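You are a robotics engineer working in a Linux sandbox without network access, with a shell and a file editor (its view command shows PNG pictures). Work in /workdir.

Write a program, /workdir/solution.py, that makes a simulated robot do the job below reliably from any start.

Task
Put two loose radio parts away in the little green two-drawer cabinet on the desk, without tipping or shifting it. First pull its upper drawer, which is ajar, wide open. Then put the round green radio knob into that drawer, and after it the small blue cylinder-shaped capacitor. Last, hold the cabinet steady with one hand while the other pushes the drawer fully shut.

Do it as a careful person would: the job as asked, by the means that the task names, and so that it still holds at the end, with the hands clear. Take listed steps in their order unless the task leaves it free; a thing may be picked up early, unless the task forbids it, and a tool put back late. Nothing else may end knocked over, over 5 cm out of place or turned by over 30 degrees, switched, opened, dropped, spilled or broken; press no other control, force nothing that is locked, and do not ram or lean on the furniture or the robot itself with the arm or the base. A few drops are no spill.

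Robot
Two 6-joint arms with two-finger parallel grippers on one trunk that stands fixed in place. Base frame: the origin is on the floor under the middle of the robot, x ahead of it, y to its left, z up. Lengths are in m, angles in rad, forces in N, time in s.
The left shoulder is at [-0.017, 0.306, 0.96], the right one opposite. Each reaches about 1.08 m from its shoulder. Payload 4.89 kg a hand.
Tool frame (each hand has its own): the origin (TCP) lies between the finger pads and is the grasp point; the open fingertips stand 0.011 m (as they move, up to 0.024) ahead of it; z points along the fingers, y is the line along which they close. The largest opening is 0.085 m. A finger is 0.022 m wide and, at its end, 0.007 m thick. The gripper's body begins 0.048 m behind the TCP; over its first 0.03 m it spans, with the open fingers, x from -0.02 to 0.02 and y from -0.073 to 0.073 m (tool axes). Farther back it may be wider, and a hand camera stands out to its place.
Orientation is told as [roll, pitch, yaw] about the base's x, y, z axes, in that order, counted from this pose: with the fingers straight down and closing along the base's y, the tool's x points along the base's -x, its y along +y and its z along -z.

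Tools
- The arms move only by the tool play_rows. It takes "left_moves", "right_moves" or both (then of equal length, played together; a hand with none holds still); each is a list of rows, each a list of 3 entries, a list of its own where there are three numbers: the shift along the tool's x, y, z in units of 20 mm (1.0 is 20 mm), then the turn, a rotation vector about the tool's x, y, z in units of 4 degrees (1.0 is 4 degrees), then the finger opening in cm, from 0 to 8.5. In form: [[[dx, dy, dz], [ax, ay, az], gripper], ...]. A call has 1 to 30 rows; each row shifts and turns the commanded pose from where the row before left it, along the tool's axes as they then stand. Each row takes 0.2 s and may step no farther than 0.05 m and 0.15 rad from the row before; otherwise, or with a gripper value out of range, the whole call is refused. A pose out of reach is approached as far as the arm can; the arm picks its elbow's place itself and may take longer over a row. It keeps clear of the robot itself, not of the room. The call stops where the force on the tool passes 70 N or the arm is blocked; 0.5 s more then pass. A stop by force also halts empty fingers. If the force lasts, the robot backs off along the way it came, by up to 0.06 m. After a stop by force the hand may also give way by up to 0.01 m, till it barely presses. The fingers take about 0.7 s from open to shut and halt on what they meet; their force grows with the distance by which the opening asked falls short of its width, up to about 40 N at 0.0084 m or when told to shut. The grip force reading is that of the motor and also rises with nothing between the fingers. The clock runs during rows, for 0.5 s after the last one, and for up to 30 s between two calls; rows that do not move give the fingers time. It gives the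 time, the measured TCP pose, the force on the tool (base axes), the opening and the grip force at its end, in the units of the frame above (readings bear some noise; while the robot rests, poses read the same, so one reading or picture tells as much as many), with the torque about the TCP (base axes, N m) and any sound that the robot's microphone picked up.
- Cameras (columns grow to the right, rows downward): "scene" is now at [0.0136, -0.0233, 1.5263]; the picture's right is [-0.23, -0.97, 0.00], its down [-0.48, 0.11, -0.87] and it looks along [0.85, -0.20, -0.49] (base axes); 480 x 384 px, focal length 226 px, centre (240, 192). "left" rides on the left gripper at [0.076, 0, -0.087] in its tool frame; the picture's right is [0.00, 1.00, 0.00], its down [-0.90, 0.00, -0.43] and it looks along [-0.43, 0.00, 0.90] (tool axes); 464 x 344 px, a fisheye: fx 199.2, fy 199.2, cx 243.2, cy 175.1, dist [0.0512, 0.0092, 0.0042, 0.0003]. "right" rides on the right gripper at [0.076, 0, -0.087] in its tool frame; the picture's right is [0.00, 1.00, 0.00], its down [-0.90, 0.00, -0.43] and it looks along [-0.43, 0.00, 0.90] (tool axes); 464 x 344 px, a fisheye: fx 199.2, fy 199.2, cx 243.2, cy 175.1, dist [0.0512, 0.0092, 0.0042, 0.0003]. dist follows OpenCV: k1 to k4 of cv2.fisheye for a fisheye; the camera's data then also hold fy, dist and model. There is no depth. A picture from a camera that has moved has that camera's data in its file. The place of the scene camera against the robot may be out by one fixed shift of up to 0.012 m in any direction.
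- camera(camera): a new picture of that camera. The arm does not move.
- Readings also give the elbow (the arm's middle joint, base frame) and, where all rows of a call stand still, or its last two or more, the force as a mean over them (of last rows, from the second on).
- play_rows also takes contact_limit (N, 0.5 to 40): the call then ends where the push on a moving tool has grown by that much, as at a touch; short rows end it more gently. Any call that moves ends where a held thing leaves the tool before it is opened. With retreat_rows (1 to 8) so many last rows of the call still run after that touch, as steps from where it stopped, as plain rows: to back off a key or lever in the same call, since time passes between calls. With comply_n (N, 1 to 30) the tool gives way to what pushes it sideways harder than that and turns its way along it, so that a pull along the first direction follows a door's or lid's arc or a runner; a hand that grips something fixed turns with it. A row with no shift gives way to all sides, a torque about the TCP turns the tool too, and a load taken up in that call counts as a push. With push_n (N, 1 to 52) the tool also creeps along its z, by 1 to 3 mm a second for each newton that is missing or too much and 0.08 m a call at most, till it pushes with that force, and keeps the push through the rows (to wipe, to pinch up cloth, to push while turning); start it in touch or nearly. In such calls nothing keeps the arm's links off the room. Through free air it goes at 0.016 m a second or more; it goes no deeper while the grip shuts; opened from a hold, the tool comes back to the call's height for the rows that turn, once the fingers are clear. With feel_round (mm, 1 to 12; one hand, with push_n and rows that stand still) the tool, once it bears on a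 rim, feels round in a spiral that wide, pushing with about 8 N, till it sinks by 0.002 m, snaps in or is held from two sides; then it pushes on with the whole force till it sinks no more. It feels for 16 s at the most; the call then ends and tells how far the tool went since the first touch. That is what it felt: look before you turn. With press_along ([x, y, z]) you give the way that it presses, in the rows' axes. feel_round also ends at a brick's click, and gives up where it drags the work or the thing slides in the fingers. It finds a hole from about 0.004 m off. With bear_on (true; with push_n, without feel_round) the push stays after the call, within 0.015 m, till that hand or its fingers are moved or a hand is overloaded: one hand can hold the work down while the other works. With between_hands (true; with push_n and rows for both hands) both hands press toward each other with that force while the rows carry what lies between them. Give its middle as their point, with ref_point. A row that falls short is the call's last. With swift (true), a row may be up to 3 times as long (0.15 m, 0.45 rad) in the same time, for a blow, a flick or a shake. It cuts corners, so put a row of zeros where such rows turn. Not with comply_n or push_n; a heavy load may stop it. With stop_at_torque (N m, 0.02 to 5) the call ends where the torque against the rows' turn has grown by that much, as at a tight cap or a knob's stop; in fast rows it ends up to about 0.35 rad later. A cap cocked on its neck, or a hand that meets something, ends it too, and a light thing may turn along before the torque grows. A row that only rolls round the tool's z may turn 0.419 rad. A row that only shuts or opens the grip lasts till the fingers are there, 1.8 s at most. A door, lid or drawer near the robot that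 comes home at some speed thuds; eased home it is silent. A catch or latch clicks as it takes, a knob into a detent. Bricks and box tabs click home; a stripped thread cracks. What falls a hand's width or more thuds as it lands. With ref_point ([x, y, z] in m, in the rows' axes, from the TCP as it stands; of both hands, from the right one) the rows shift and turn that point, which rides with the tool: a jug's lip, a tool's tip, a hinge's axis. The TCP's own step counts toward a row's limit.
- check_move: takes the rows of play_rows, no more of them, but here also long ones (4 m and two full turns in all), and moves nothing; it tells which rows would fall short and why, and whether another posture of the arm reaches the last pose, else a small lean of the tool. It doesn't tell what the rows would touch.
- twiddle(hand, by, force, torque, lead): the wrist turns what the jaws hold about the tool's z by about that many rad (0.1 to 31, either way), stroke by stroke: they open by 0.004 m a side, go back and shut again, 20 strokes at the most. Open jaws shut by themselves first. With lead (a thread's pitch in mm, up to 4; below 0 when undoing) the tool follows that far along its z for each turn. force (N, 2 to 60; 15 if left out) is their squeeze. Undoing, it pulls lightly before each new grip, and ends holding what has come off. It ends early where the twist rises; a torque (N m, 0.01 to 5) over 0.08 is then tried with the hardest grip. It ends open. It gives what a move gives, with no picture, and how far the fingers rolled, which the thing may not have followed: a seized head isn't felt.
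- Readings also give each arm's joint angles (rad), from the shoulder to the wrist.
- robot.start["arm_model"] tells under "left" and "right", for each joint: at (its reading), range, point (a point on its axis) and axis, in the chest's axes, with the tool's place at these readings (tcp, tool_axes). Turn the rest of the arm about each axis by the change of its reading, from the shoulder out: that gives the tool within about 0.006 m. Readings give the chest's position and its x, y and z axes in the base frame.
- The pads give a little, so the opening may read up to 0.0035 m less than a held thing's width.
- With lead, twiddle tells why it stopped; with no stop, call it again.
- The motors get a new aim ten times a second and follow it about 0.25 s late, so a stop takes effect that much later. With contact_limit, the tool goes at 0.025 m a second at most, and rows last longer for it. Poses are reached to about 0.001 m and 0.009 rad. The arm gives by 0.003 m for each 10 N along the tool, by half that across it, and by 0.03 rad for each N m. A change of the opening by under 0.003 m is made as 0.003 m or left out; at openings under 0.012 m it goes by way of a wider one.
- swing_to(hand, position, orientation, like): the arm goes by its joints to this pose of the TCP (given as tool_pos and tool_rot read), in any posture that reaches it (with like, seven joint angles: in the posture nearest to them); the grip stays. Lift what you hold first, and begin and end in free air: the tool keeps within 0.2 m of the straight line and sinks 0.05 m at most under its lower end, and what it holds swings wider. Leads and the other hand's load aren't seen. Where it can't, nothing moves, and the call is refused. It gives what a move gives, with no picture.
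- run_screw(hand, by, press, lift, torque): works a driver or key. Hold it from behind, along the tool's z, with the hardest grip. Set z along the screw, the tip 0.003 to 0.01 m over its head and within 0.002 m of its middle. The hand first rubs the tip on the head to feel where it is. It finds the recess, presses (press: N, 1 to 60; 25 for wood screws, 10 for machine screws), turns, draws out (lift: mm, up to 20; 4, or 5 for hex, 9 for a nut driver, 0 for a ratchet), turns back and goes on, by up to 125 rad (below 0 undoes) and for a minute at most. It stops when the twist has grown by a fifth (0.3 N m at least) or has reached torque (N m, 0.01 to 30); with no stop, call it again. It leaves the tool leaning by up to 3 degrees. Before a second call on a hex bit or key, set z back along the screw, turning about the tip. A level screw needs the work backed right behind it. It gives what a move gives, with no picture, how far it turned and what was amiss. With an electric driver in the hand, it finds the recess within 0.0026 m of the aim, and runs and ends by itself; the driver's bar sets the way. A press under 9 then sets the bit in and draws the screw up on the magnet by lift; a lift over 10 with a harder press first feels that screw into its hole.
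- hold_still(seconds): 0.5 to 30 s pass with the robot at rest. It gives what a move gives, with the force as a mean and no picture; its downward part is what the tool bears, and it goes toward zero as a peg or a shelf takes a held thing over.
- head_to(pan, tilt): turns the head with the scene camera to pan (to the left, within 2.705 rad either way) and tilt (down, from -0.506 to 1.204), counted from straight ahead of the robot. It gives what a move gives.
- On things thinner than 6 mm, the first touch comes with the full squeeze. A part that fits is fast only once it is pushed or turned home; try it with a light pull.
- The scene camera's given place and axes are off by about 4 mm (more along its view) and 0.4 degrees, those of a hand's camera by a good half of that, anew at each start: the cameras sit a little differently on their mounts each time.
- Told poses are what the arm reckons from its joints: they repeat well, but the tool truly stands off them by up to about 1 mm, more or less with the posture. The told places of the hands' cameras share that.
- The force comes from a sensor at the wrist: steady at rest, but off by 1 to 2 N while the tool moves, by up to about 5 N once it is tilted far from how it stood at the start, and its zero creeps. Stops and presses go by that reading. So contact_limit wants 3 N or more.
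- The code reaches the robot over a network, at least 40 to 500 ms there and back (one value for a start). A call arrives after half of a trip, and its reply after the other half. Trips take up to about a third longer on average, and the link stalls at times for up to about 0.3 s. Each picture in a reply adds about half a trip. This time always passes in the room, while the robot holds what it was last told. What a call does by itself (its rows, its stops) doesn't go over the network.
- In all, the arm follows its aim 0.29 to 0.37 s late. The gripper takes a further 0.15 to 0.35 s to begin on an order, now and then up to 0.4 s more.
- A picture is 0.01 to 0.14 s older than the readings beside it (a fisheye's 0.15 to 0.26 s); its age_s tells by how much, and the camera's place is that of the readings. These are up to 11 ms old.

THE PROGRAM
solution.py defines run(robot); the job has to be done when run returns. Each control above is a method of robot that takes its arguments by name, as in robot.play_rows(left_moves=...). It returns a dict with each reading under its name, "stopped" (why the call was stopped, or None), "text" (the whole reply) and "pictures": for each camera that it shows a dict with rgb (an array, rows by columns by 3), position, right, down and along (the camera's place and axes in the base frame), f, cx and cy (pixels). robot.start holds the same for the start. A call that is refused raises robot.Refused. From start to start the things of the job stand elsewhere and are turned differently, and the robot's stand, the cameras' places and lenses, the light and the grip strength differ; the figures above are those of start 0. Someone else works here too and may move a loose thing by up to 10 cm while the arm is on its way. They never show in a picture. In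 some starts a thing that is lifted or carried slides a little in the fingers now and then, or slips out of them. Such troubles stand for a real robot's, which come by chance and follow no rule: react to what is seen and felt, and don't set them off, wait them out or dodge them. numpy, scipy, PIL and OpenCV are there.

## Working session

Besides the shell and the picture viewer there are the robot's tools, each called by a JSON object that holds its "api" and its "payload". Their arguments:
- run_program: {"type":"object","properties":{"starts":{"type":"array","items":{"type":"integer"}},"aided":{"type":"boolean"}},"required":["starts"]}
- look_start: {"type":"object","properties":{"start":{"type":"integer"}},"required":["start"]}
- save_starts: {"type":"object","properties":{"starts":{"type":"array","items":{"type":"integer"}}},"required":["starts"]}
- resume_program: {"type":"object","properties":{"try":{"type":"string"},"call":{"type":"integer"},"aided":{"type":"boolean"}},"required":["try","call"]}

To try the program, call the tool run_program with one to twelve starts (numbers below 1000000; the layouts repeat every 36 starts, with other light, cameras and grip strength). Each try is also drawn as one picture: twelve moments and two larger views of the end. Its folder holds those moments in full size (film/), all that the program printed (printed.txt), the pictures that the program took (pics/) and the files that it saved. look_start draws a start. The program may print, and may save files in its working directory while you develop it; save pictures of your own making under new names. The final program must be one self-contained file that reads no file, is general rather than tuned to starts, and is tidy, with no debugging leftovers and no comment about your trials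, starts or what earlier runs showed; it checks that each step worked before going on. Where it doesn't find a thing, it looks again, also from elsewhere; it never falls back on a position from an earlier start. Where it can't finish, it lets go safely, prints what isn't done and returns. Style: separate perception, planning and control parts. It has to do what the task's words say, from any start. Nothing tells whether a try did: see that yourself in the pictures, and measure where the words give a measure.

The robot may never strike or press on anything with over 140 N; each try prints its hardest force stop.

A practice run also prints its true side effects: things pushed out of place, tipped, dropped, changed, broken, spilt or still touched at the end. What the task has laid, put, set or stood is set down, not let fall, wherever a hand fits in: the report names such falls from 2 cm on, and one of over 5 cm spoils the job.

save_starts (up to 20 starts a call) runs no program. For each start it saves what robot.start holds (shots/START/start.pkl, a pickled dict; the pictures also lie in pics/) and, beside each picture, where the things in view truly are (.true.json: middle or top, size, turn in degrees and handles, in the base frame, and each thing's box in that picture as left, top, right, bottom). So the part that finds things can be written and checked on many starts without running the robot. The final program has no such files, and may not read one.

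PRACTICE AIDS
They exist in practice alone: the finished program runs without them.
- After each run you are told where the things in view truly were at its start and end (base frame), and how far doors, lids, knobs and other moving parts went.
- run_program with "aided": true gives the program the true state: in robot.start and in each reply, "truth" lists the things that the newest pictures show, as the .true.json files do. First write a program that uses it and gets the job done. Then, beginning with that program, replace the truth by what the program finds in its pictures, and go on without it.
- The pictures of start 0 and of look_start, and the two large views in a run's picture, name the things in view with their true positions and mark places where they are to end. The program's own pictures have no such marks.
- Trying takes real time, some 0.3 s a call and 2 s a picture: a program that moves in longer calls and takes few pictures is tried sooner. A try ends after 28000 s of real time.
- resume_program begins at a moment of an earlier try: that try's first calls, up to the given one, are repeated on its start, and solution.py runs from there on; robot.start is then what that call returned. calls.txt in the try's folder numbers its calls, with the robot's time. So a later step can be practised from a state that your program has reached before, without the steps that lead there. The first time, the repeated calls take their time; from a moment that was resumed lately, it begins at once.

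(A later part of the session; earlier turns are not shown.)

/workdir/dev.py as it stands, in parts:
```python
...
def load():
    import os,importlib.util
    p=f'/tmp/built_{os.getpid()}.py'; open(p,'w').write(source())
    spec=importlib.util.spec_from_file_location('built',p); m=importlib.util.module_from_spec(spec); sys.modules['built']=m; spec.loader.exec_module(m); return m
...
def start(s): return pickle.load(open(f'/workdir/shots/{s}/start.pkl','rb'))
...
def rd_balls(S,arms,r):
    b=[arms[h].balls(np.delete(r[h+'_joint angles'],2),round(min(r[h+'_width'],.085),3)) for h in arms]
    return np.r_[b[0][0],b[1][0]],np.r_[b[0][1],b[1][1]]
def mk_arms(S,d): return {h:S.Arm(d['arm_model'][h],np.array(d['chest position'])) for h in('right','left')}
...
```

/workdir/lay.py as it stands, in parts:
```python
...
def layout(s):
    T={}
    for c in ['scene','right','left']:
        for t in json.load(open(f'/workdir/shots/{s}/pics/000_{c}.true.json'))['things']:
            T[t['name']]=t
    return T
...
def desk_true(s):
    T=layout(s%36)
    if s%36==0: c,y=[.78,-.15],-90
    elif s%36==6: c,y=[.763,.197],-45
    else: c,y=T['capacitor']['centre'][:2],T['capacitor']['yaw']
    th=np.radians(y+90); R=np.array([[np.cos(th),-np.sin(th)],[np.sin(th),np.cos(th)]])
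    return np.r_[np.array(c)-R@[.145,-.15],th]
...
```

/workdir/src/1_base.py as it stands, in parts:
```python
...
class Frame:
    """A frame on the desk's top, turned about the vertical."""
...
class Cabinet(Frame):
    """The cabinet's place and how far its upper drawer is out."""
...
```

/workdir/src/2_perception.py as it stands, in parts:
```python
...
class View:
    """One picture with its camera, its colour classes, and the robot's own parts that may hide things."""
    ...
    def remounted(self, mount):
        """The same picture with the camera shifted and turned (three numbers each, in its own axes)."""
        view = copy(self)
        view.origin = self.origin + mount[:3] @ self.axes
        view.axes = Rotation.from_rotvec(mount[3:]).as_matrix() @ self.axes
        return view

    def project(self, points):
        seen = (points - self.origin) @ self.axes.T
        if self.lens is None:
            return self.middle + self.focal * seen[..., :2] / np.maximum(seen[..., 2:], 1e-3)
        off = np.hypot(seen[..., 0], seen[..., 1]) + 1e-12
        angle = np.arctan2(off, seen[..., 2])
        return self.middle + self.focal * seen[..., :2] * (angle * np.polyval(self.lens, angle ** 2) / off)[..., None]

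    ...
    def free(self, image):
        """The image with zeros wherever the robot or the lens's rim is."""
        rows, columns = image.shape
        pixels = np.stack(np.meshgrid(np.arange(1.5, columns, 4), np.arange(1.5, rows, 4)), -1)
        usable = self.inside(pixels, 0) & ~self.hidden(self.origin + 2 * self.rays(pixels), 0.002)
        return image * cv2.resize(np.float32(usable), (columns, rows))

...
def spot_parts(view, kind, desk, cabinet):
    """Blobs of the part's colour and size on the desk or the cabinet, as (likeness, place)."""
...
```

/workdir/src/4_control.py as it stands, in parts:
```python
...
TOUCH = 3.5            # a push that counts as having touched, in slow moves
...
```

{"api": "run_program", "payload": {"starts": [4,0], "aided": true}}

```text
start 4: the program ran to its end; ended at 651 s after 187 calls; force stops 0; side effects: none; picture: runs/009_start4/film.png
truly, at the start (base frame, m): upper card file drawer middle [0.671, -0.392, 0.869], slid to 0.025 (shut 0.0, open 0.116); radio knob middle [0.752, -0.242, 0.743], turned 82.0 degrees; inside of the upper card file drawer top [0.683, -0.396, 0.846], turned -112.0 degrees; capacitor middle [0.73, -0.15, 0.755], turned -90.0 degrees; card file middle [0.715, -0.409, 0.835], turned -112.0 degrees
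truly, at the end (base frame, m): upper card file drawer middle [0.696, -0.402, 0.869], slid to 0.0 (shut 0.0, open 0.116); radio knob middle [0.709, -0.423, 0.855], turned 20.0 degrees; inside of the upper card file drawer top [0.708, -0.406, 0.846], turned -112.0 degrees; capacitor middle [0.673, -0.387, 0.861], turned -124.0 degrees; card file middle [0.717, -0.41, 0.835], turned -112.0 degrees
truly, parts that move: upper card file drawer slides from 0 (shut) to 116 (open) mm: 25 at the start, -0 to 110 on the way, 0 at the end; lower card file drawer slides from 0 (shut) to 116 (open) mm: 0 at the start, 0 to 0 on the way, 0 at the end; weather board reset key slides from 0 (shut) to 3 (open) mm: -0 at the start, -0 to -0 on the way, -0 at the end; desk light switch turns from 0 (shut) to 44 (open) degrees: 44 at the start, 44 to 44 on the way, 44 at the end; adding machine total key slides from 0 (shut) to 3 (open) mm: -0 at the start, -0 to -0 on the way, -0 at the end; adding machine minus key slides from 0 (shut) to 3 (open) mm: -0 at the start, -0 to -0 on the way, -0 at the end; adding machine three key slides from 0 (shut) to 3 (open) mm: -0 at the start, -0 to -0 on the way, -0 at the end; swivel chair seat turns from 0 (shut) to 360 (open) degrees: 0 at the start, 0 to 0 on the way, 0 at the end
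Trying again: the knob is not in the fingers.
Trying again: that is not the capacitor.
Trying again: there is no clear way for the right arm.
Trying again: there is no clear way for the right arm.
Trying again: there is no clear way for the right arm.
Trying again: the capacitor is nowhere to be seen.
Done: both parts are in the drawer, and it is shut.
pictures 52 real 1212 s

start 0: the program ran to its end; ended at 1050 s after 272 calls; force stops 0; side effects: none; picture: runs/009_start0/film.png
truly, at the start (base frame, m): upper card file drawer middle [0.821, -0.374, 0.869], slid to 0.025 (shut 0.0, open 0.116); radio knob middle [0.948, -0.19, 0.743], turned 55.0 degrees; card file middle [0.864, -0.354, 0.835], turned -65.0 degrees
truly, at the end (base frame, m): upper card file drawer middle [0.743, -0.411, 0.869], slid to 0.1114 (shut 0.0, open 0.116); radio knob middle [0.759, -0.391, 0.855], turned -102.0 degrees; inside of the upper card file drawer top [0.755, -0.406, 0.846], turned -65.0 degrees; card file middle [0.864, -0.354, 0.835], turned -65.0 degrees
truly, parts that move: upper card file drawer slides from 0 (shut) to 116 (open) mm: 25 at the start, 25 to 111.6 on the way, 111.4 at the end; lower card file drawer slides from 0 (shut) to 116 (open) mm: 0 at the start, 0 to 0 on the way, 0 at the end; desk light switch turns from 0 (shut) to 44 (open) degrees: 44 at the start, 44 to 44 on the way, 44 at the end; weather board reset key slides from 0 (shut) to 3 (open) mm: -0 at the start, -0 to -0 on the way, -0 at the end; adding machine total key slides from 0 (shut) to 3 (open) mm: -0 at the start, -0 to -0 on the way, -0 at the end; adding machine three key slides from 0 (shut) to 3 (open) mm: -0 at the start, -0 to -0 on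 the way, -0 at the end; adding machine six key slides from 0 (shut) to 3 (open) mm: -0 at the start, -0 to -0 on the way, -0 at the end; adding machine clear key slides from 0 (shut) to 3 (open) mm: -0 at the start, -0 to -0 on the way, -0 at the end
Trying again: there is no clear way for the right arm.
Trying again: the capacitor is nowhere to be seen.
Trying again: there is no clear way for the right arm.
Trying again: there is no clear way for the right arm.
Trying again: the capacitor cannot be taken with the drawer open.
Trying again: there is no clear way for the right arm.
Trying again: the capacitor is nowhere to be seen.
Trying again: there is no clear way for the right arm.
Not done: put the capacitor in, shut the drawer.
pictures 84 real 2001 s
```

```bash
cd /workdir; cat > lg.sh <<'E'
#!/bin/bash
# compact log
grep -v "rows .* {} " runs/$1/log.txt | sed -e 's/true \[[^]]*\]//' -e 's/; the commanded pose now//' -e 's/the force on the tool changed by as much as was asked/TOUCH/' -e "s/{'contact_limit': /cl/" -e 's/ oF \[[^]]*\]//' | cut -c1-170
E
chmod +x lg.sh; ./lg.sh 009_start4 | sed -n '/find knob/,$p' | grep -v "plan right Look" | head -170
```

```text
  88.8 >> find knob (real 172)
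  94.3   picture 6 right
  94.3    put 0.39 knob [ 0.7465 -0.2427  0.7435] up err [-5.5 -0.7  0.5] tilt 0
  94.3    put 0.28 capacitor [ 0.7282 -0.1516  0.749 ] up err [-1.8 -1.6 -6. ] tilt 0
  94.3    plan right Grasp c0.0 m2.30 [-0.871 -0.     0.023 -0.     0.994  0.05 ]
  94.3    plan left Grasp c0.2 m2.52 [-0.451  0.    -0.239 -0.     0.934  0.149]
  94.3 >> pick_up (real 184)
 100.8      rows right 11 cl6.0} [0.747, -0.2432, 0.816] F [-0.08, -0.81, 0.1] w 0.0541  
 109.1      rows right 3 cl6.0} [0.748, -0.2439, 0.8159] F [-0.24, -0.22, 0.12] w 0.0541  
 110.7 >> inspect (real 209)
 110.7   picture 7 right
 110.7    fit_part 2 0.41 knob [ 0.7544 -0.2423  0.7435] up err [ 2.4 -0.3  0.5] tilt 0
 110.7    put 1.00 knob [ 0.7544 -0.2423  0.7435] up err [ 2.4 -0.3  0.5] tilt 0
 110.7      rows right 3 cl6.0} [0.7548, -0.2434, 0.8017] F [-0.01, 0.17, 1.06] w 0.0541  
 113.2      rows right 14 cl6.0} [0.7541, -0.2429, 0.7659] F [-0.25, -0.53, 0.99] w 0.0541  
 120.3 !! pick_up the knob is not in the fingers
 128.5 >> find knob (real 236)
 132.7   picture 8 right
 132.7    put 0.51 knob [ 0.6842 -0.2883  0.7435] up err [-1.8  0.7  0.5] tilt 0
 132.7    put 0.32 capacitor [ 0.7285 -0.1522  0.749 ] up err [-1.5 -2.2 -6. ] tilt 0
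 136.3   picture 9 right
 136.3    put 0.32 knob [ 0.6792 -0.2857  0.7435] up err [-6.8  3.3  0.5] tilt 0
 136.3    put 0.34 capacitor [ 0.7276 -0.1507  0.749 ] up err [-2.4 -0.7 -6. ] tilt 0
 136.3    plan right Grasp c0.1 m2.30 [-1.651 -0.    -0.175 -0.     1.     0.061]
 136.3    plan left Grasp c0.1 m2.50 [-1.332 -0.    -0.208  0.     1.     0.167]
 136.3 >> pick_up (real 252)
 143.5      rows right 11 cl6.0} [0.6809, -0.2728, 0.8284] F [0.61, -0.2, 0.5] w 0.0541  
 151.4      rows right 3 cl6.0} [0.6795, -0.2748, 0.8165] F [0.07, 0.3, 0.58] w 0.0541  
 153.2 >> inspect (real 277)
 153.2   picture 10 right
 153.2    fit_part 2 0.45 knob [ 0.6876 -0.2903  0.7435] up err [ 1.6 -1.3  0.5] tilt 0
 153.2    put 1.00 knob [ 0.6876 -0.2903  0.7435] up err [ 1.6 -1.3  0.5] tilt 0
 153.2      rows right 3 cl6.0} [0.6889, -0.2817, 0.8022] F [0.47, -0.26, 0.18] w 0.0541  
 156.0      rows right 14 cl6.0} [0.6873, -0.2879, 0.7678] F [-0.55, -0.44, 0.28] w 0.0541  
 170.7    plan right SetDown c0.8 m1.19 [0.757 0.295 0.02  0.113 0.016 0.344]
 175.7 >> confirm_cabinet (real 320)
 175.7   picture 11 right
 175.7    fit_cab 1 0.86 err [-0.7 -0.   0.4 -0.1] 
 175.7 >> set_down (real 322)
 175.7      rows right 28 cl6.0} [0.5978, -0.3745, 0.896] F [0.17, -0.52, 0.72] w 0.0216  
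 182.8      rows right 26 cl3.5} [0.5988, -0.3761, 0.8828] F [-0.1, -0.2, 1.3] w 0.0216 stopped in row 23 (right hand): TOUCH  
 197.1    put 1.00 knob [ 0.6036 -0.3819  0.8596] up err [-1.4  0.1  4.6] tilt 0
 197.1 >> find knob (real 364)
 204.1   picture 12 right
 204.1    put 0.67 knob [ 0.606  -0.3829  0.8545] up err [ 1.  -0.9 -0.5] tilt 0
 204.1    put 0.20 capacitor [ 0.7287 -0.1512  0.749 ] up err [-1.3 -1.2 -6. ] tilt 0
 204.1 >> find capacitor (real 377)
 208.4   picture 13 right
 208.4    put 0.16 capacitor [ 0.728  -0.1513  0.749 ] up err [-2.  -1.3 -6. ] tilt 0
 208.4    plan right Grasp c0.1 m1.78 [-1.566  0.     0.169  0.     0.983  0.093]
 208.4    plan left Grasp c0.1 m2.97 [-1.207  0.    -0.064  0.     0.997  0.22 ]
 208.4 >> pick_up (real 387)
 216.1      rows right 9 cl6.0} [0.7283, -0.1693, 0.8632] F [-0.18, 0.46, 0.63] w 0.0541  
 222.6      rows right 5 cl6.0} [0.7282, -0.1614, 0.8202] F [0.43, -0.22, 0.79] w 0.0541  
 225.6 >> inspect (real 416)
 225.6   picture 14 right
 225.6    fit_part 2 0.39 capacitor [ 0.7304 -0.1539  0.7516] up err [ 0.4 -3.9 -3.4] tilt 0
 225.6 !! inspect that is not the capacitor
 225.6 !! pick_up that is not the capacitor
 231.1 >> find capacitor (real 426)
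 236.7   picture 15 right
 239.9   picture 16 right
 244.0   picture 17 right
 252.9   picture 18 right
 264.7   picture 19 right
 270.2   picture 20 right
 279.2   picture 21 right
 283.0   picture 22 right
 290.1   picture 23 right
 299.8   picture 24 right
 299.8 !! find there is no clear way for the right arm
 299.8 >> find capacitor (real 545)
 315.4   picture 25 right
 318.2   picture 26 right
 318.2 !! find there is no clear way for the right arm
 318.2 >> find capacitor (real 575)
 324.2   picture 27 right
 338.2   picture 28 right
 347.9   picture 29 right
 347.9 !! find there is no clear way for the right arm
 347.9 >> find capacitor (real 630)
 361.6   picture 30 right
 364.6   picture 31 right
 373.1   picture 32 right
 383.3   picture 33 right
 397.7   picture 34 right
 410.9   picture 35 right
 422.3   picture 36 right
 431.0   picture 37 right
 439.7   picture 38 right
 451.9   picture 39 right
 465.2   picture 40 right
 478.3   picture 41 right
 488.4   picture 42 right
 488.4 >> measure_cabinet (real 886)
 499.2   picture 43 right
 499.2    fit_cab 1 0.89 err [-0.2  0.4 -0.  -0.4] 
 499.2    fit_cab 1 0.89 err [-0.2  0.5 -0.  -0.4] 
 505.7   picture 44 right
 505.7    fit_cab 1 0.88 err [-0.4  0.2 -0.  -0.1] 
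 505.7    fit_cab 1 0.87 err [-0.4  0.2  0.  -0.2] 
 505.7    fit_cab 2 0.88 err [-0.3  0.3 -0.  -0.2] 
 505.7    put 0.16 capacitor [ 0.7301 -0.1534  0.749 ] up err [ 0.1 -3.4 -6. ] tilt 0
 505.7 !! find the capacitor is nowhere to be seen
 505.7 >> find capacitor (real 917)
 511.7   picture 45 right
 511.7    put 0.20 capacitor [ 0.7268 -0.1522  0.749 ] up err [-3.2 -2.2 -6. ] tilt 0
 511.7    plan right Grasp c0.1 m1.80 [ 0.821 -0.    -0.147  0.     1.     0.057]
 511.7    plan left Grasp c0.0 m2.87 [-0.669  0.    -0.075  0.     0.992  0.06 ]
 511.7 >> pick_up (real 929)
 517.8      rows right 11 cl6.0} [0.72, -0.1599, 0.8276] F [-0.13, -0.26, -0.03] w 0.0541  
 525.7      rows right 3 cl6.0} [0.7205, -0.1591, 0.8203] F [-0.25, 0.34, 0.5] w 0.0541  
 527.3 >> inspect (real 953)
 527.3   picture 46 right
 527.3    fit_part 2 0.43 capacitor [ 0.7334 -0.147   0.7494] up err [ 3.4  3.  -5.6] tilt 0
 527.3    put 1.00 capacitor [ 0.7334 -0.147   0.7494] up err [ 3.4  3.  -5.6] tilt 0
 527.3      rows right 3 cl6.0} [0.7286, -0.1514, 0.8055] F [-0.73, -0.15, 0.0] w 0.0541  
 530.0      rows right 14 cl6.0} [0.7317, -0.1484, 0.7709] F [-0.3, -0.19, 0.57] w 0.0541  
 544.8    plan right SetDown c0.5 m1.45 [-2.399  0.177  0.054  0.153 -0.007  0.127]
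 549.0 >> confirm_cabinet (real 1000)
 549.0   picture 47 right
 549.0    fit_cab 1 0.75 err [-1.   0.2  0.1  1.6] 
 549.0 >> set_down (real 1001)
 549.0      rows right 3 cl6.0} [0.5809, -0.3505, 0.9976] F [-0.47, 0.08, 0.43] w 0.0179  
 551.3      rows right 28 cl6.0} [0.5801, -0.3487, 0.8985] F [-0.35, -0.24, 0.31] w 0.0179  
 557.8      rows right 27 cl3.5} [0.5791, -0.3486, 0.8805] F [-0.19, -0.01, 0.79] w 0.0179  
 570.7    put 1.00 capacitor [ 0.5759 -0.3457  0.8592] up err [ 5.9 -0.7 -1.8] tilt 0
 570.7 >> find capacitor (real 1044)
 573.5   picture 48 right
 573.5    put 0.46 capacitor [ 0.5646 -0.3497  0.86  ] up err [-5.4 -4.7 -1. ] tilt 0
 573.5 >> push_drawer (real 1050)
 573.5    plan left Hold c0.2 m2.27 [ 2.583 -0.001 -0.701  0.014 -0.006  0.355]
 573.5    plan right Push c0.2 m1.40 [-2.99  -0.11  -0.532 -0.     0.172]
 573.5    plan right Hold c0.0 m6.27 [-2.183  0.    -0.    -0.02  -0.     0.17 ]
 573.5    plan left Push c0.2 m1.40 [-2.615 -0.346 -0.447 -0.     0.172]
 573.5    plan left Push c0.3 m1.40 [-2.549 -0.447 -0.397 -0.     0.172]
 573.5    plan right Hold c0.0 m2.30 [ 0.769 -0.05  -0.024 -0.02  -0.     0.353]
 573.5 >> ready_pair (real 1055)
 594.9 >> confirm_cabinet (real 1091)
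 594.9   picture 49 right
 594.9    fit_cab 1 0.86 err [-1.2  0.8  0.2  0.9] 
 594.9      rows right 4 cl6.0} [0.7224, -0.4155, 0.9664] F [-0.91, 0.03, 0.16] w 0.0  
 597.8      rows right 15 cl3.5} [0.7222, -0.4164, 0.9594] F [-0.3, -0.3, 1.2] w 0.0 stopped in row 11 (right hand): TOUCH  
 600.8      rows right 10 {'push_n': 14.0, 'bear_on': True} [0.722, -0.4164, 0.9593] F [-2.6, -0.1, 12.61] w 0.0  
 603.8      rows left 6 cl6.0} [0.5005, -0.3178, 0.9332] F [-1.3, -0.49, 0.68] w 0.0  
 607.8      rows left 30 cl22} [0.6117, -0.3624, 0.933] F [-4.4, 2.5, 1.7] w 0.0  
 614.7      rows left 18 cl7} [0.6197, -0.3658, 0.9333] F [-9.0, 3.4, 1.5] w 0.0  
 625.5 >> measure_cabinet (real 1171)
 639.7   picture 50 right
 639.7    fit_cab 1 0.91 err [ 0.5  0.6  0.4 -0.2] 
 639.7    fit_cab 1 0.91 err [ 0.5  0.6  0.4 -0.3] 
 646.1   picture 51 right
 646.1    fit_cab 1 0.92 err [ 0.2  0.5  0.4 -0.3] 
 646.1    fit_cab 1 0.92 err [ 0.2  0.5  0.4 -0.3] 
 646.1    fit_cab 2 0.91 err [ 0.4  0.5  0.4 -0.3] 
 646.1 >> withdraw (real 1205)
```

```bash
cd /workdir; cat > t_show.py <<'E'
import sys,pickle,cv2,numpy as np,dev
S=dev.load()
arms=dev.mk_arms(S,dev.start(0))
tiles=[]
for a in sys.argv[1:]:
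    if '_' in a: sh=pickle.load(open(f'runs/{a}/shots.pkl','rb')); continue
    if a in('knob','cap'): name=a; kind=S.KNOB if name=='knob' else S.CAPACITOR; continue
    i=int(a)
    s=sh[i]; v=S.View(s['pic'],dev.rd_balls(S,arms,s['reading'])).remounted(s['mount'])
    c=np.array(s['truth']['radio knob' if name=='knob' else 'capacitor']['centre']); p=v.project(c); x,y=p.astype(int)
    d=np.linalg.norm(c-v.origin)
    rgb=np.array(s['pic']['rgb'],np.uint8); R=int(0.03*200/d)
    def crop(im): 
        im=cv2.copyMakeBorder(im,R,R,R,R,cv2.BORDER_CONSTANT); return cv2.resize(im[y:y+2*R,x:x+2*R],(200,200),interpolation=cv2.INTER_NEAREST)
    t=np.uint8(np.dstack([v.free(v.tints[kind])]*3)*255)
    tiles.append(np.vstack([cv2.putText(np.uint8(255*(crop(rgb)/255)**.7),'%d %.2f'%(i,d),(3,15),0,.5,(255,255,0)),crop(t)]))
    near=rgb[y-R//3:y+R//3+1,x-R//3:x+R//3+1].reshape(-1,3)
    print(i,p.round(),d.round(3),[(round(float(l),2),(1e3*(q-c)).round(1)) for l,q in S.spot_parts(v,kind,S.Frame(*s['desk']),S.Cabinet(*s['cab']))])
while len(tiles)%7: tiles.append(tiles[0]*0)
cv2.imwrite('v/a.png',np.vstack([np.hstack(tiles[i:i+7]) for i in range(0,len(tiles),7)])[...,::-1])
E
python t_show.py 009_start4 knob 6 7 8 9 10 12 48 cap 6 8 13 14 45 46 48;  ./lg.sh 009_start0 | grep -v "plan right Look\|picture" | head -150
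```

```text
6 [246. 134.] 0.345 [(0.39, array([-5.5, -0.7,  0.5]))]
7 [249. 176.] 0.181 [(0.99, array([-2.2,  1.2,  0.5]))]
8 [225.  94.] 0.324 [(0.51, array([-1.8,  0.7,  0.5]))]
9 [244. 135.] 0.345 [(0.32, array([-6.8,  3.3,  0.5]))]
10 [252. 174.] 0.182 [(1.0, array([1.6, 2.1, 0.5]))]
12 [244. 134.] 0.286 [(0.67, array([ 1. , -0.9, -0.5]))]
48 [214. 144.] 0.292 [(0.69, array([-0.8, -0.1, -0.5]))]
6 [302. 126.] 0.339 [(0.28, array([-1.8, -1.6, -6. ]))]
8 [302. 138.] 0.347 [(0.32, array([-1.5, -2.2, -6. ]))]
13 [244. 136.] 0.334 [(0.16, array([-2. , -1.3, -6. ]))]
14 [246. 176.] 0.173 [(0.35, array([-1. ,  0.5, -6. ]))]
45 [246. 135.] 0.334 [(0.2, array([-3.2, -2.2, -6. ]))]
46 [243. 180.] 0.175 [(0.6, array([-0.3, -0.8, -6. ]))]
48 [247. 132.] 0.279 [(0.46, array([-5.4, -4.7, -1. ]))]
   0.0 desk [ 0.6334 -0.2363  0.735 ] -0.003011876678741207
   0.0 >> measure_cabinet (real 2)
   6.6    fit_cab 1 0.18 err [ -9.7   7.7 158.6   5.7] 
   6.6    fit_cab 1 0.26 err [  2.4  14.3 162.7  14.3] 
   6.6    fit_cab 1 0.97 err [0.8 0.9 0.3 1.2] 
   6.6    fit_cab 1 0.67 err [  28.4    1.1 -179.6   -0.3] 
  13.8    fit_cab 1 0.92 err [ 1.3 -2.   0.5  1. ] 
  13.8    fit_cab 1 0.92 err [ 1.3 -2.   0.5  1. ] 
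  20.3    fit_cab 1 0.97 err [-2.  -0.6  0.3  1.7] 
  20.3    fit_cab 1 0.97 err [-1.9 -0.6  0.3  1.7] 
  20.3    fit_cab 3 0.92 err [ 0.2 -0.5  0.5  0.9]  [-0.5  0.5  1.6  2.5  0.3  1.9]
  20.3    put 0.35 knob [ 0.9458 -0.1941  0.7435] up err [-2.2 -4.1  0.5] tilt 0
  20.3    put 0.21 capacitor [ 0.7802 -0.1515  0.749 ] up err [ 0.2 -1.5 -6. ] tilt 0
  20.3    put 0.38 capacitor [ 0.777 -0.152  0.749] up err [-3. -2. -6.] tilt 0
  20.3    put 0.39 knob [ 0.9453 -0.1937  0.7435] up err [-2.7 -3.7  0.5] tilt 0
  20.3 >> pull_drawer (real 40)
  20.3    plan left Hold c0.5 m2.01 [-2.939 -0.919  0.001  0.037 -0.024  0.433]
  20.3    plan right Pull c0.3 m1.42 [ 1.571  0.16  -0.111 -0.     0.18   0.007  0.465]
  20.3    plan right Hold c0.0 m4.40 [ 0.664 -0.004 -0.006 -0.02   0.     0.123]
  20.3    plan left Pull c0.7 m1.48 [ 1.581  0.195 -0.761 -0.021  0.181  0.007  0.379]
  20.3    plan right Pull c0.8 m1.33 [1.572 0.215 0.391 0.035 0.181 0.007 0.513]
  20.3    plan left Hold c0.5 m1.93 [-2.888 -1.01   0.044  0.    -0.028  0.298]
  20.3 >> ready_pair (real 44)
  41.5 >> confirm_cabinet (real 82)
  41.5    fit_cab 1 0.86 err [-0.9  0.2  0.2  0.1] 
  41.5      rows left 4 cl6.0} [0.8333, -0.3217, 0.9597] F [-1.44, 0.48, -1.16] w 0.0  
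  44.7      rows left 14 cl3.5} [0.8334, -0.322, 0.9537] F [-0.9, 0.1, -0.7] w 0.0 stopped in row 12 (left hand): TOUCH l 
  47.8      rows left 10 {'push_n': 14.0, 'bear_on': True} [0.8331, -0.3218, 0.9535] F [-2.97, 0.89, 12.33] w 0.0  
  50.7      rows right 3 cl6.0} [0.7656, -0.4483, 0.9807] F [-1.32, 1.13, 0.73] w 0.0454  
  52.8      rows right 5 cl6.0} [0.7666, -0.437, 0.9334] F [-0.67, 0.51, 1.63] w 0.0454  
  56.0      rows right 30 cl22} [0.6866, -0.4763, 0.9333] F [2.4, 0.9, 1.3] w 0.0457  
  62.8      rows right 4 cl22} [0.6817, -0.4784, 0.9332] F [1.66, 2.23, 2.18] w 0.0457  
  71.4 >> measure_cabinet (real 151)
  83.7    fit_cab 1 0.86 err [-0.5 -0.7  0.6  1.1] 
  83.7    fit_cab 1 0.86 err [-0.5 -0.7  0.6  1.1] 
  89.9    fit_cab 1 0.89 err [-0.2  0.   0.5  1.2] 
  89.9    fit_cab 1 0.89 err [-0.2  0.   0.5  1.2] 
  89.9    fit_cab 2 0.85 err [-0.3 -0.4  0.6  1.1] 
  89.9    put 0.41 knob [ 0.9451 -0.1934  0.7435] up err [-2.9 -3.4  0.5] tilt 0
  89.9 >> find knob (real 183)
  95.7    put 0.88 knob [ 0.9441 -0.1917  0.7435] up err [-3.9 -1.7  0.5] tilt 0
  95.7    put 0.43 capacitor [ 0.7781 -0.1534  0.749 ] up err [-1.9 -3.4 -6. ] tilt 0
  95.7    plan right Grasp c0.5 m2.05 [2.226 0.    0.601 0.    0.985 0.094]
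  95.7    plan left Grasp c1.7 m1.03 [-0.64   0.    -0.853 -0.001  1.     0.211]
  95.7 >> pick_up (real 196)
 107.5      rows right 10 cl6.0} [0.9069, -0.1446, 0.846] F [0.33, 0.1, -1.25] w 0.054  
 114.6      rows right 5 cl6.0} [0.9216, -0.1637, 0.8093] F [0.36, 0.78, -1.75] w 0.0544  
 117.7 >> inspect (real 228)
 117.7    fit_part 2 0.56 knob [ 0.947  -0.1888  0.7435] up err [-1.   1.2  0.5] tilt 0
 117.7    put 1.00 knob [ 0.947  -0.1888  0.7435] up err [-1.   1.2  0.5] tilt 0
 117.7      rows right 3 cl6.0} [0.9309, -0.167, 0.7968] F [-0.19, 0.68, -1.33] w 0.0544  
 120.1      rows right 14 cl6.0} [0.9431, -0.1823, 0.7681] F [0.05, 0.67, -1.46] w 0.0544  
 135.1    plan right SetDown c1.1 m1.48 [ 2.364  0.306  0.043  0.113 -0.015  0.004]
 146.2 >> confirm_cabinet (real 292)
 146.2    fit_cab 1 0.74 err [0.4 0.  0.4 0. ] 
 146.2 >> set_down (real 293)
 146.2      rows right 28 cl6.0} [0.7478, -0.3941, 0.8989] F [-0.24, 0.19, 0.77] w 0.0202  
 153.1      rows right 25 cl3.5} [0.7478, -0.3943, 0.8861] F [-0.1, 0.9, 1.4] w 0.0202 stopped in row 22 (right hand): TOUCH  
 166.7    put 1.00 knob [ 0.7566 -0.3894  0.8623] up err [-2.4  1.6  7.3] tilt 0
 166.7 >> find knob (real 337)
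 169.6    put 0.37 knob [ 0.7522 -0.3919  0.8545] up err [-6.8 -0.9 -0.5] tilt 0
 169.6    put 0.64 capacitor [ 0.7762 -0.15    0.749 ] up err [-3.8 -0.  -6. ] tilt 0
 169.6 >> find capacitor (real 342)
 173.5    put 0.42 capacitor [ 0.776  -0.1503  0.749 ] up err [-4.  -0.3 -6. ] tilt 0
 173.5    plan right Grasp c0.0 m3.53 [-2.293 -0.     0.03  -0.     0.964  0.051]
 173.5    plan left Grasp c0.1 m2.72 [ 2.042  0.     0.183 -0.     0.998  0.079]
 173.5 >> pick_up (real 350)
 182.3      rows right 11 cl6.0} [0.775, -0.1522, 0.8211] F [-0.01, 0.69, 0.88] w 0.0544  
 190.4      rows right 3 cl6.0} [0.7744, -0.1515, 0.8192] F [-0.32, 0.24, 0.93] w 0.0544  
 192.0 >> inspect (real 374)
 192.0    fit_part 2 0.59 capacitor [ 0.779  -0.1507  0.7553] up err [-1.  -0.7  0.3] tilt 0
 192.0    put 1.00 capacitor [ 0.779  -0.1507  0.7553] up err [-1.  -0.7  0.3] tilt 0
 192.0      rows right 3 cl6.0} [0.778, -0.1511, 0.8111] F [-0.44, 0.52, 1.0] w 0.0544  
 194.1      rows right 14 cl6.0} [0.7783, -0.1512, 0.7762] F [-0.67, 0.37, -0.29] w 0.0544  
 208.5    plan right SetDown c0.3 m1.68 [ 0.779 -0.01  -0.188  0.15   0.007  0.413]
 212.8 >> confirm_cabinet (real 415)
 212.8    fit_cab 1 0.69 err [-0.9 -0.7  0.6  0.4] 
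 212.8 >> set_down (real 417)
 212.8      rows right 27 cl6.0} [0.7338, -0.4206, 0.8983] F [-0.15, -0.07, 0.56] w 0.018  
 219.5      rows right 28 cl3.5} [0.7339, -0.4217, 0.8836] F [-0.9, -0.3, 1.1] w 0.018 stopped in row 24 (right hand): TOUCH  
 233.4    put 1.00 capacitor [ 0.7322 -0.4256  0.8628] up err [2.2 4.4 1.8] tilt 0
 233.4 >> find capacitor (real 460)
 238.8    put 0.06 capacitor [ 1.0138 -1.0345  0.749 ] up err [ 283.8 -604.5 -112. ] tilt 0
 238.8    put 0.09 capacitor [ 1.032  -0.9386  0.749 ] up err [ 302.  -508.6 -112. ] tilt 0
 251.6    put 0.06 capacitor [ 1.0727 -1.177   0.749 ] up err [ 342.7 -747.  -112. ] tilt 0
 267.3    put 0.08 capacitor [ 1.0298 -0.9371  0.749 ] up err [ 299.8 -507.1 -112. ] tilt 0
 281.4    put 0.19 capacitor [ 1.1203 -1.1217  0.749 ] up err [ 390.3 -691.7 -112. ] tilt 0
 281.4 !! find there is no clear way for the right arm
 281.4 >> find capacitor (real 542)
 330.7    put 0.26 capacitor [ 0.7306 -0.426   0.86  ] up err [ 0.6  4.  -1. ] tilt 0
 330.7    put 0.59 capacitor [ 1.0241 -0.7544  0.749 ] up err [ 294.1 -324.4 -112. ] tilt 0
 339.1    plan left Look c0.5 m2.04 [-1.664  0.495  0.148  0.395]
 349.6    put 0.07 capacitor [ 0.6443 -0.3657  0.749 ] up err [ -85.7   64.3 -112. ] tilt 0
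 368.8    put 0.07 capacitor [ 1.0586 -1.1081  0.749 ] up err [ 328.6 -678.1 -112. ] tilt 0
 380.4    put 0.23 capacitor [ 1.0771 -1.0643  0.749 ] up err [ 347.1 -634.3 -112. ] tilt 0
 380.4    put 0.64 capacitor [ 0.6334 -0.6927  0.749 ] up err [ -96.6 -262.7 -112. ] tilt 0
 401.7 !! find the capacitor is nowhere to be seen
 401.7 >> find capacitor (real 750)
 419.6    put 0.42 capacitor [ 0.6386 -0.4722  0.749 ] up err [ -91.4  -42.2 -112. ] tilt 0
 453.2    put 0.13 capacitor [ 0.6941 -0.8653  0.749 ] up err [ -35.9 -435.3 -112. ] tilt 0
 463.8    put 0.48 capacitor [ 1.0789 -0.766   0.749 ] up err [ 348.9 -336.  -112. ] tilt 0
 477.3 !! find there is no clear way for the right arm
 477.3 >> find capacitor (real 900)
 477.3 !! find there is no clear way for the right arm
 477.3 >> find capacitor (real 903)
 477.3 >> measure_cabinet (real 903)
 497.3    fit_cab 1 0.89 err [-0.2 -0.7  0.5  0.9] 
 497.3    fit_cab 1 0.89 err [-0.2 -0.7  0.5  0.9] 
 503.6    fit_cab 1 0.90 err [-0.3 -0.2  0.5  1.4] 
 503.6    fit_cab 1 0.89 err [-0.3 -0.2  0.5  1.2] 
 503.6    fit_cab 2 0.89 err [-0.3 -0.4  0.5  1.1] 
 503.6    put 0.17 capacitor [ 0.7341 -0.4249  0.86  ] up err [ 4.1  5.1 -1. ] tilt 0
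 503.6    put 0.17 capacitor [ 0.7345 -0.4276  0.86  ] up err [ 4.5  2.4 -1. ] tilt 0
 519.5    plan left Look c0.2 m2.49 [-0.087  0.    -0.193  0.341]
 544.5    put 0.42 capacitor [ 0.7319 -0.4289  0.86  ] up err [ 1.9  1.1 -1. ] tilt 0
 544.5    put 0.55 capacitor [ 1.1105 -0.8498  0.749 ] up err [ 380.5 -419.8 -112. ] tilt 0
 557.5    put 0.09 capacitor [ 1.092  -0.9246  0.749 ] up err [ 362.  -494.6 -112. ] tilt 0
 570.7    put 0.09 capacitor [ 1.0931 -0.995   0.749 ] up err [ 363.1 -565.  -112. ] tilt 0
 570.7    put 0.19 capacitor [ 1.0682 -0.9817  0.749 ] up err [ 338.2 -551.7 -112. ] tilt 0
 573.7    put 0.58 capacitor [ 1.0809 -0.9986  0.749 ] up err [ 350.9 -568.6 -112. ] tilt 0
 573.7    plan right Grasp c893.9 m-21.59 [-0.658  0.15  -0.933 -0.008  0.     0.162]
 573.7    plan left Grasp c4981.9 m-164.72 [ 2.037 -0.085  1.035  0.008  0.     0.208]
 573.7 >> push_drawer (real 1081)
 573.7    plan left Hold c0.5 m2.02 [ 1.916 -0.104 -0.951  0.041 -0.022  0.505]
 573.7    plan right Push c0.1 m2.80 [-3.053 -0.047 -0.546  0.     0.172]
 573.7    plan right Hold c0.0 m4.42 [ 0.712 -0.002 -0.    -0.02   0.     0.725]
 573.7    plan left Push c0.5 m1.93 [-2.625 -0.902 -0.005 -0.005  0.172]
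 573.7    plan left Push c0.7 m1.65 [ 2.983 -0.849 -0.401 -0.003  0.176]
 573.7    plan right Hold c0.0 m2.19 [-1.555 -0.119 -0.    -0.02  -0.     0.55 ]
 573.7 >> ready_pair (real 1086)
 612.5 >> confirm_cabinet (real 1165)
 612.5    fit_cab 1 0.86 err [ 0.5 -0.4  0.3  2.7] 
 612.5      rows right 4 cl6.0} [0.8801, -0.3344, 0.9661] F [-0.47, -0.39, 0.1] w 0.0  
 615.3      rows right 15 cl3.5} [0.8797, -0.3345, 0.9588] F [-0.9, -0.6, 1.4] w 0.0 stopped in row 11 (right hand): TOUCH  
 618.3      rows right 10 {'push_n': 14.0, 'bear_on': True} [0.8796, -0.3345, 0.9588] F [-2.66, -1.13, 12.56] w 0.0  
 621.2      rows left 6 cl6.0} [0.6486, -0.4368, 0.9325] F [-1.09, 0.28, -1.39] w 0.0  
 624.9      rows left 25 cl22} [0.7364, -0.3953, 0.9319] F [-3.0, -1.4, -1.2] w 0.0  
 637.0 >> measure_cabinet (real 1228)
 651.4    fit_cab 1 0.82 err [-0.2 -0.5  0.4  1.4] 
 651.4    fit_cab 1 0.82 err [-0.2 -0.5  0.4  1.4] 
 657.7    fit_cab 1 0.84 err [ 0.3 -0.3  0.4  1.6] 
 657.7    fit_cab 1 0.84 err [ 0.3 -0.3  0.4  1.6] 
 657.7    fit_cab 2 0.82 err [ 0.1 -0.4  0.4  1.4] 
 657.7 >> pull_drawer (real 1266)
 657.7    plan left Hold c0.5 m1.98 [-0.283  0.86   0.497  0.037 -0.022  0.631]
 657.7    plan right Pull c0.2 m1.97 [-1.581 -0.224 -0.038  0.     0.18   0.01   0.326]
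 657.7    plan right Hold c0.0 m4.38 [ 2.677  0.009  0.004 -0.02   0.     0.136]
 657.7    plan left Pull c0.6 m2.01 [ 1.576  0.167 -0.782 -0.017  0.182  0.011  0.722]
 657.7    plan right Pull c0.5 m1.54 [-1.662 -0.271 -0.351  0.026  0.18   0.01   0.187]
 657.7    plan left Hold c0.5 m1.96 [-2.817 -0.988 -0.027  0.014 -0.025  0.428]
```

View /workdir/v/a.png

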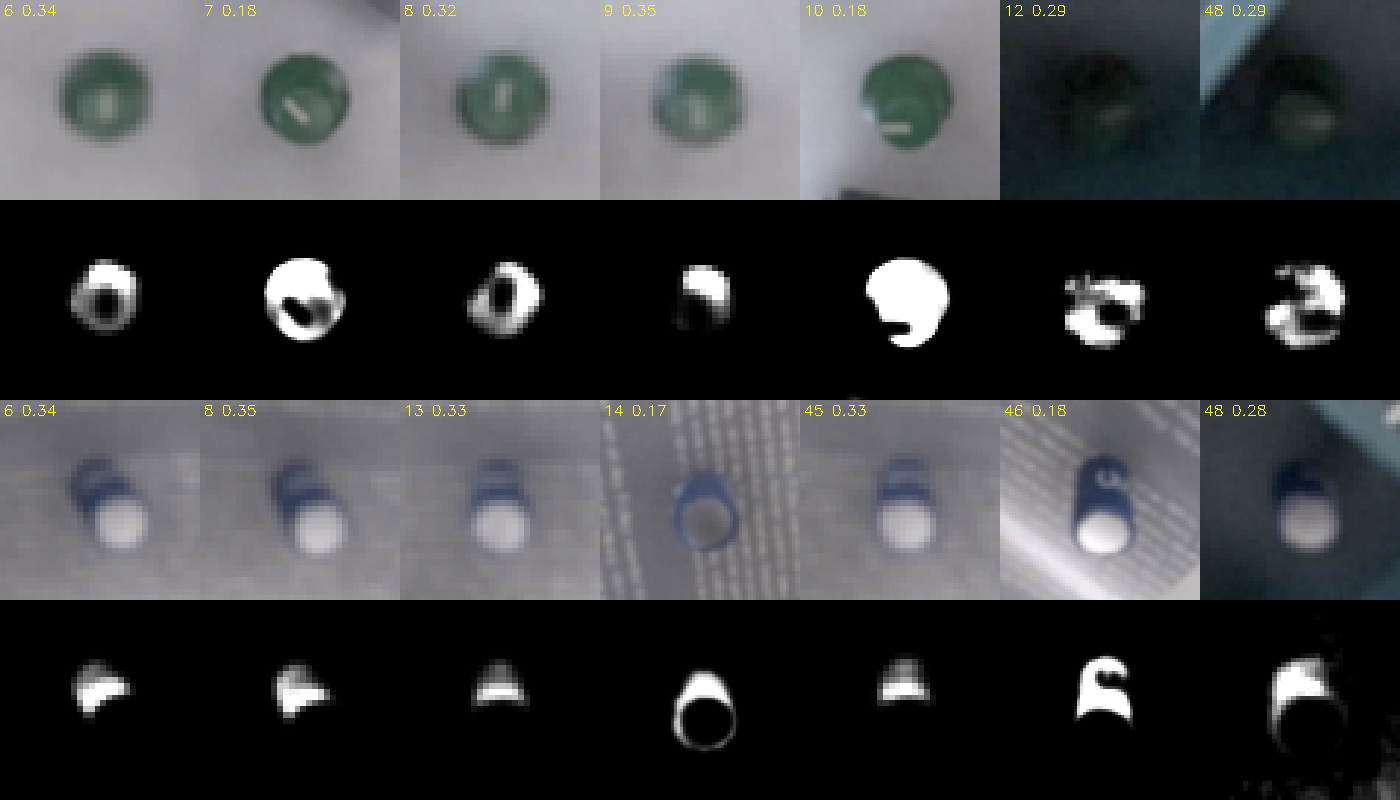

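```bash
cd /workdir; grep -n "picture\|>> find" runs/009_start0/log.txt | sed -n 8,22p;  python t_show.py 009_start0 knob 6 7 9 13 14 cap 6 9 10 11 13 14 15; python - <<'E'
import dev,numpy as np,pickle,json,glob
S=dev.load()
for s in range(36):
    d=dev.start(s); rng=np.random.default_rng(0)
    T={}
    for f in glob.glob(f'shots/{s}/pics/*.true.json'):
        j=json.load(open(f))
        for t in (j if isinstance(j,list) else j.get('things',j)): T[t['name']]=t
    if s==0: print(list(T))
    break
E
cat lay.py | head -30
```

```text
67:  95.7   picture 6 right
77: 117.7   picture 7 right
91: 146.2   picture 8 right
101: 166.7 >> find knob (real 337)
104: 169.6   picture 9 right
107: 169.6 >> find capacitor (real 342)
110: 173.5   picture 10 right
119: 192.0   picture 11 right
132: 212.8   picture 12 right
142: 233.4 >> find capacitor (real 460)
145: 238.8   picture 13 right
151: 251.6   picture 14 right
156: 267.3   picture 15 right
161: 281.4   picture 16 right
165: 281.4 >> find capacitor (real 542)
6 [246. 135.] 0.343 [(0.88, array([-3.9, -1.7,  0.5]))]
7 [239. 179.] 0.18 [(0.2, array([ -71.1, -334.6,    0.5])), (1.0, array([-1.6,  1.7,  0.5]))]
9 [243. 133.] 0.286 [(0.37, array([-6.8, -0.9, -0.5]))]
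13 [270. 143.] 0.294 [(0.56, array([-5.1, -0.3, -0.5]))]
14 [ 26. 215.] 0.643 []
6 [310.  47.] 0.312 [(0.43, array([-1.9, -3.4, -6. ]))]
9 [363. 108.] 0.443 [(0.64, array([-3.8, -0. , -6. ])), (0.04, array([ 276. , -978.2,   -6. ])), (0.03, array([ 263.2, -905.3,   -6. ])), (0.0, array([  316.4, -1080.2,    -6. ])), (0.02, array([ 312.5, -980. ,   -6. ]))]
10 [243. 139.] 0.329 [(0.42, array([-4. , -0.3, -6. ]))]
11 [248. 175.] 0.166 [(0.64, array([-1.2,  0.5, -6. ]))]
13 [239. 132.] 0.279 [(0.06, array([ 283.8, -604.5, -112. ])), (0.09, array([ 302. , -508.6, -112. ])), (0.05, array([ 306.8, -469.3, -112. ])), (0.0, array([ 407.5, -768.4, -112. ]))]
14 [ 31. 228.] 0.607 [(0.06, array([ 342.7, -747. , -112. ]))]
['upper card file drawer', 'radio knob', 'card file']
import json,pickle,numpy as np
def layout(s):
    T={}
    for c in ['scene','right','left']:
        for t in json.load(open(f'/workdir/shots/{s}/pics/000_{c}.true.json'))['things']:
            T[t['name']]=t
    return T
if __name__=='__main__':
  for s in range(36):
    T=layout(s); c=np.array(T['card file']['centre'][:2]); y=np.radians(T['card file']['yaw']-90); a=np.array([np.cos(y),np.sin(y)]); b=np.array([-a[1],a[0]])
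    cs=[c+i*.08*a+j*.06*b for i in(-1,1) for j in(-1,1)]
    L=np.array([.06,.42]);R=np.array([.06,-.42])
    k=T.get('radio knob'); 
    print(s,'head %4d'%np.degrees(np.arctan2(a[1],a[0])),'L ctr %.3f near %.3f'%(np.linalg.norm(c-L),min(np.linalg.norm(p-L) for p in cs)),'R ctr %.3f handle_open R %.3f L %.3f'%(np.linalg.norm(c-R),np.linalg.norm(c+.213*a-R),np.linalg.norm(c+.213*a-L)), ('knob R %.3f L %.3f  cabframe %.3f %.3f'%(np.linalg.norm(k['centre'][:2]-R),np.linalg.norm(k['centre'][:2]-L),(k['centre'][:2]-c)@a,(k['centre'][:2]-c)@b)) if k else '')
def desk_true(s):
    T=layout(s%36)
    if s%36==0: c,y=[.78,-.15],-90
    elif s%36==6: c,y=[.763,.197],-45
    else: c,y=T['capacitor']['centre'][:2],T['capacitor']['yaw']
    th=np.radians(y+90); R=np.array([[np.cos(th),-np.sin(th)],[np.sin(th),np.cos(th)]])
    return np.r_[np.array(c)-R@[.145,-.15],th]
def to_base(f,P):
    P=np.array(P,float); c,s=np.cos(f[2]),np.sin(f[2])
    return np.stack([f[0]+c*P[...,0]-s*P[...,1],f[1]+s*P[...,0]+c*P[...,1],P[...,2]],-1)Traceback (most recent call last):
  File "/workdir/t_show.py", line 16, in <module>
    tiles.append(np.vstack([cv2.putText(np.uint8(255*(crop(rgb)/255)**.7),'%d %.2f'%(i,d),(3,15),0,.5,(255,255,0)),crop(t)]))
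                                                      ~~~~^^^^^
  File "/workdir/t_show.py", line 14, in crop
    im=cv2.copyMakeBorder(im,R,R,R,R,cv2.BORDER_CONSTANT); return cv2.resize(im[y:y+2*R,x:x+2*R],(200,200),interpolation=cv2.INTER_NEAREST)
                                                                  ~~~~~~~~~~^^^^^^^^^^^^^^^^^^^^^^^^^^^^^^^^^^^^^^^^^^^^^^^^^^^^^^^^^^^^^^^
cv2.error: OpenCV(4.12.0) /io/opencv/modules/imgproc/src/resize.cpp:4208: error: (-215:Assertion failed) !ssize.empty() in function 'resize'
```

View /workdir/v/a.png

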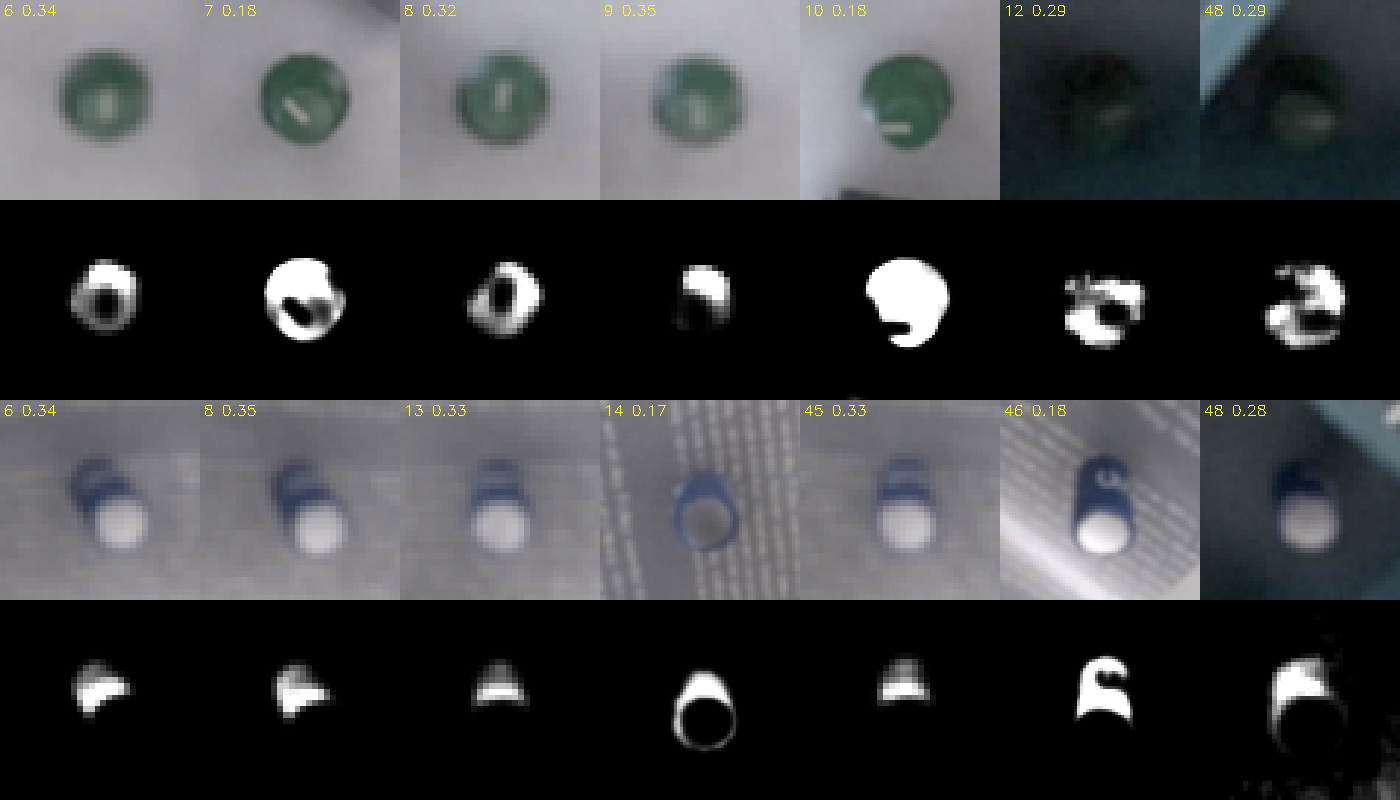

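```bash
cd /workdir; cat > t_tint.py <<'E'
import sys,pickle,cv2,numpy as np,dev
S=dev.load()
arms=dev.mk_arms(S,dev.start(0)); rows=[]
for a in sys.argv[1:]:
    if '_' in a: sh=pickle.load(open(f'runs/{a}/shots.pkl','rb')); continue
    s=sh[int(a)]; v=S.View(s['pic'],dev.rd_balls(S,arms,s['reading'])).remounted(s['mount'])
    t=np.uint8(np.dstack([v.free(v.cabinet)*.4,v.free(v.tints[S.KNOB]),v.free(v.tints[S.CAPACITOR])])*255)
    g=np.uint8(255*(np.array(s['pic']['rgb'])/255)**.6)
    rows.append(cv2.resize(np.hstack([g,t]),None,fx=1.5,fy=1.5))
cv2.imwrite('v/a.png',np.vstack(rows)[...,::-1])
E
python t_tint.py 009_start0 13 9; python - <<'E'
import lay,numpy as np
K=[];C=[]
for s in range(36):
    T=lay.layout(s); f=lay.desk_true(s); c,n=np.cos(f[2]),np.sin(f[2]); R=np.array([[c,-n],[n,c]])
    C.append((np.array(T['card file']['centre'][:2])-f[:2])@R)
    if 'radio knob' in T: K.append((np.array(T['radio knob']['centre'][:2])-f[:2])@R)
print(np.min(K,0),np.max(K,0),np.min(C,0),np.max(C,0))
E
grep -n "DESK_AREA" src/*.py
```

```text
[ 0.104 -0.347] [ 0.455 -0.047] [ 0.074 -0.424] [ 0.32  -0.281]
src/1_base.py:30:DESK_AREA = np.array([[0.0, -1.0], [0.55, 0.85]])
src/2_perception.py:126:    places = desk.to_base(grid([0.04, DESK_AREA[0, 1], 0], [0.5, DESK_AREA[1, 1], 0], (32, 124, 1)))
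src/2_perception.py:300:        on_desk = ((flat > DESK_AREA[0]) & (flat < DESK_AREA[1])).all()
```

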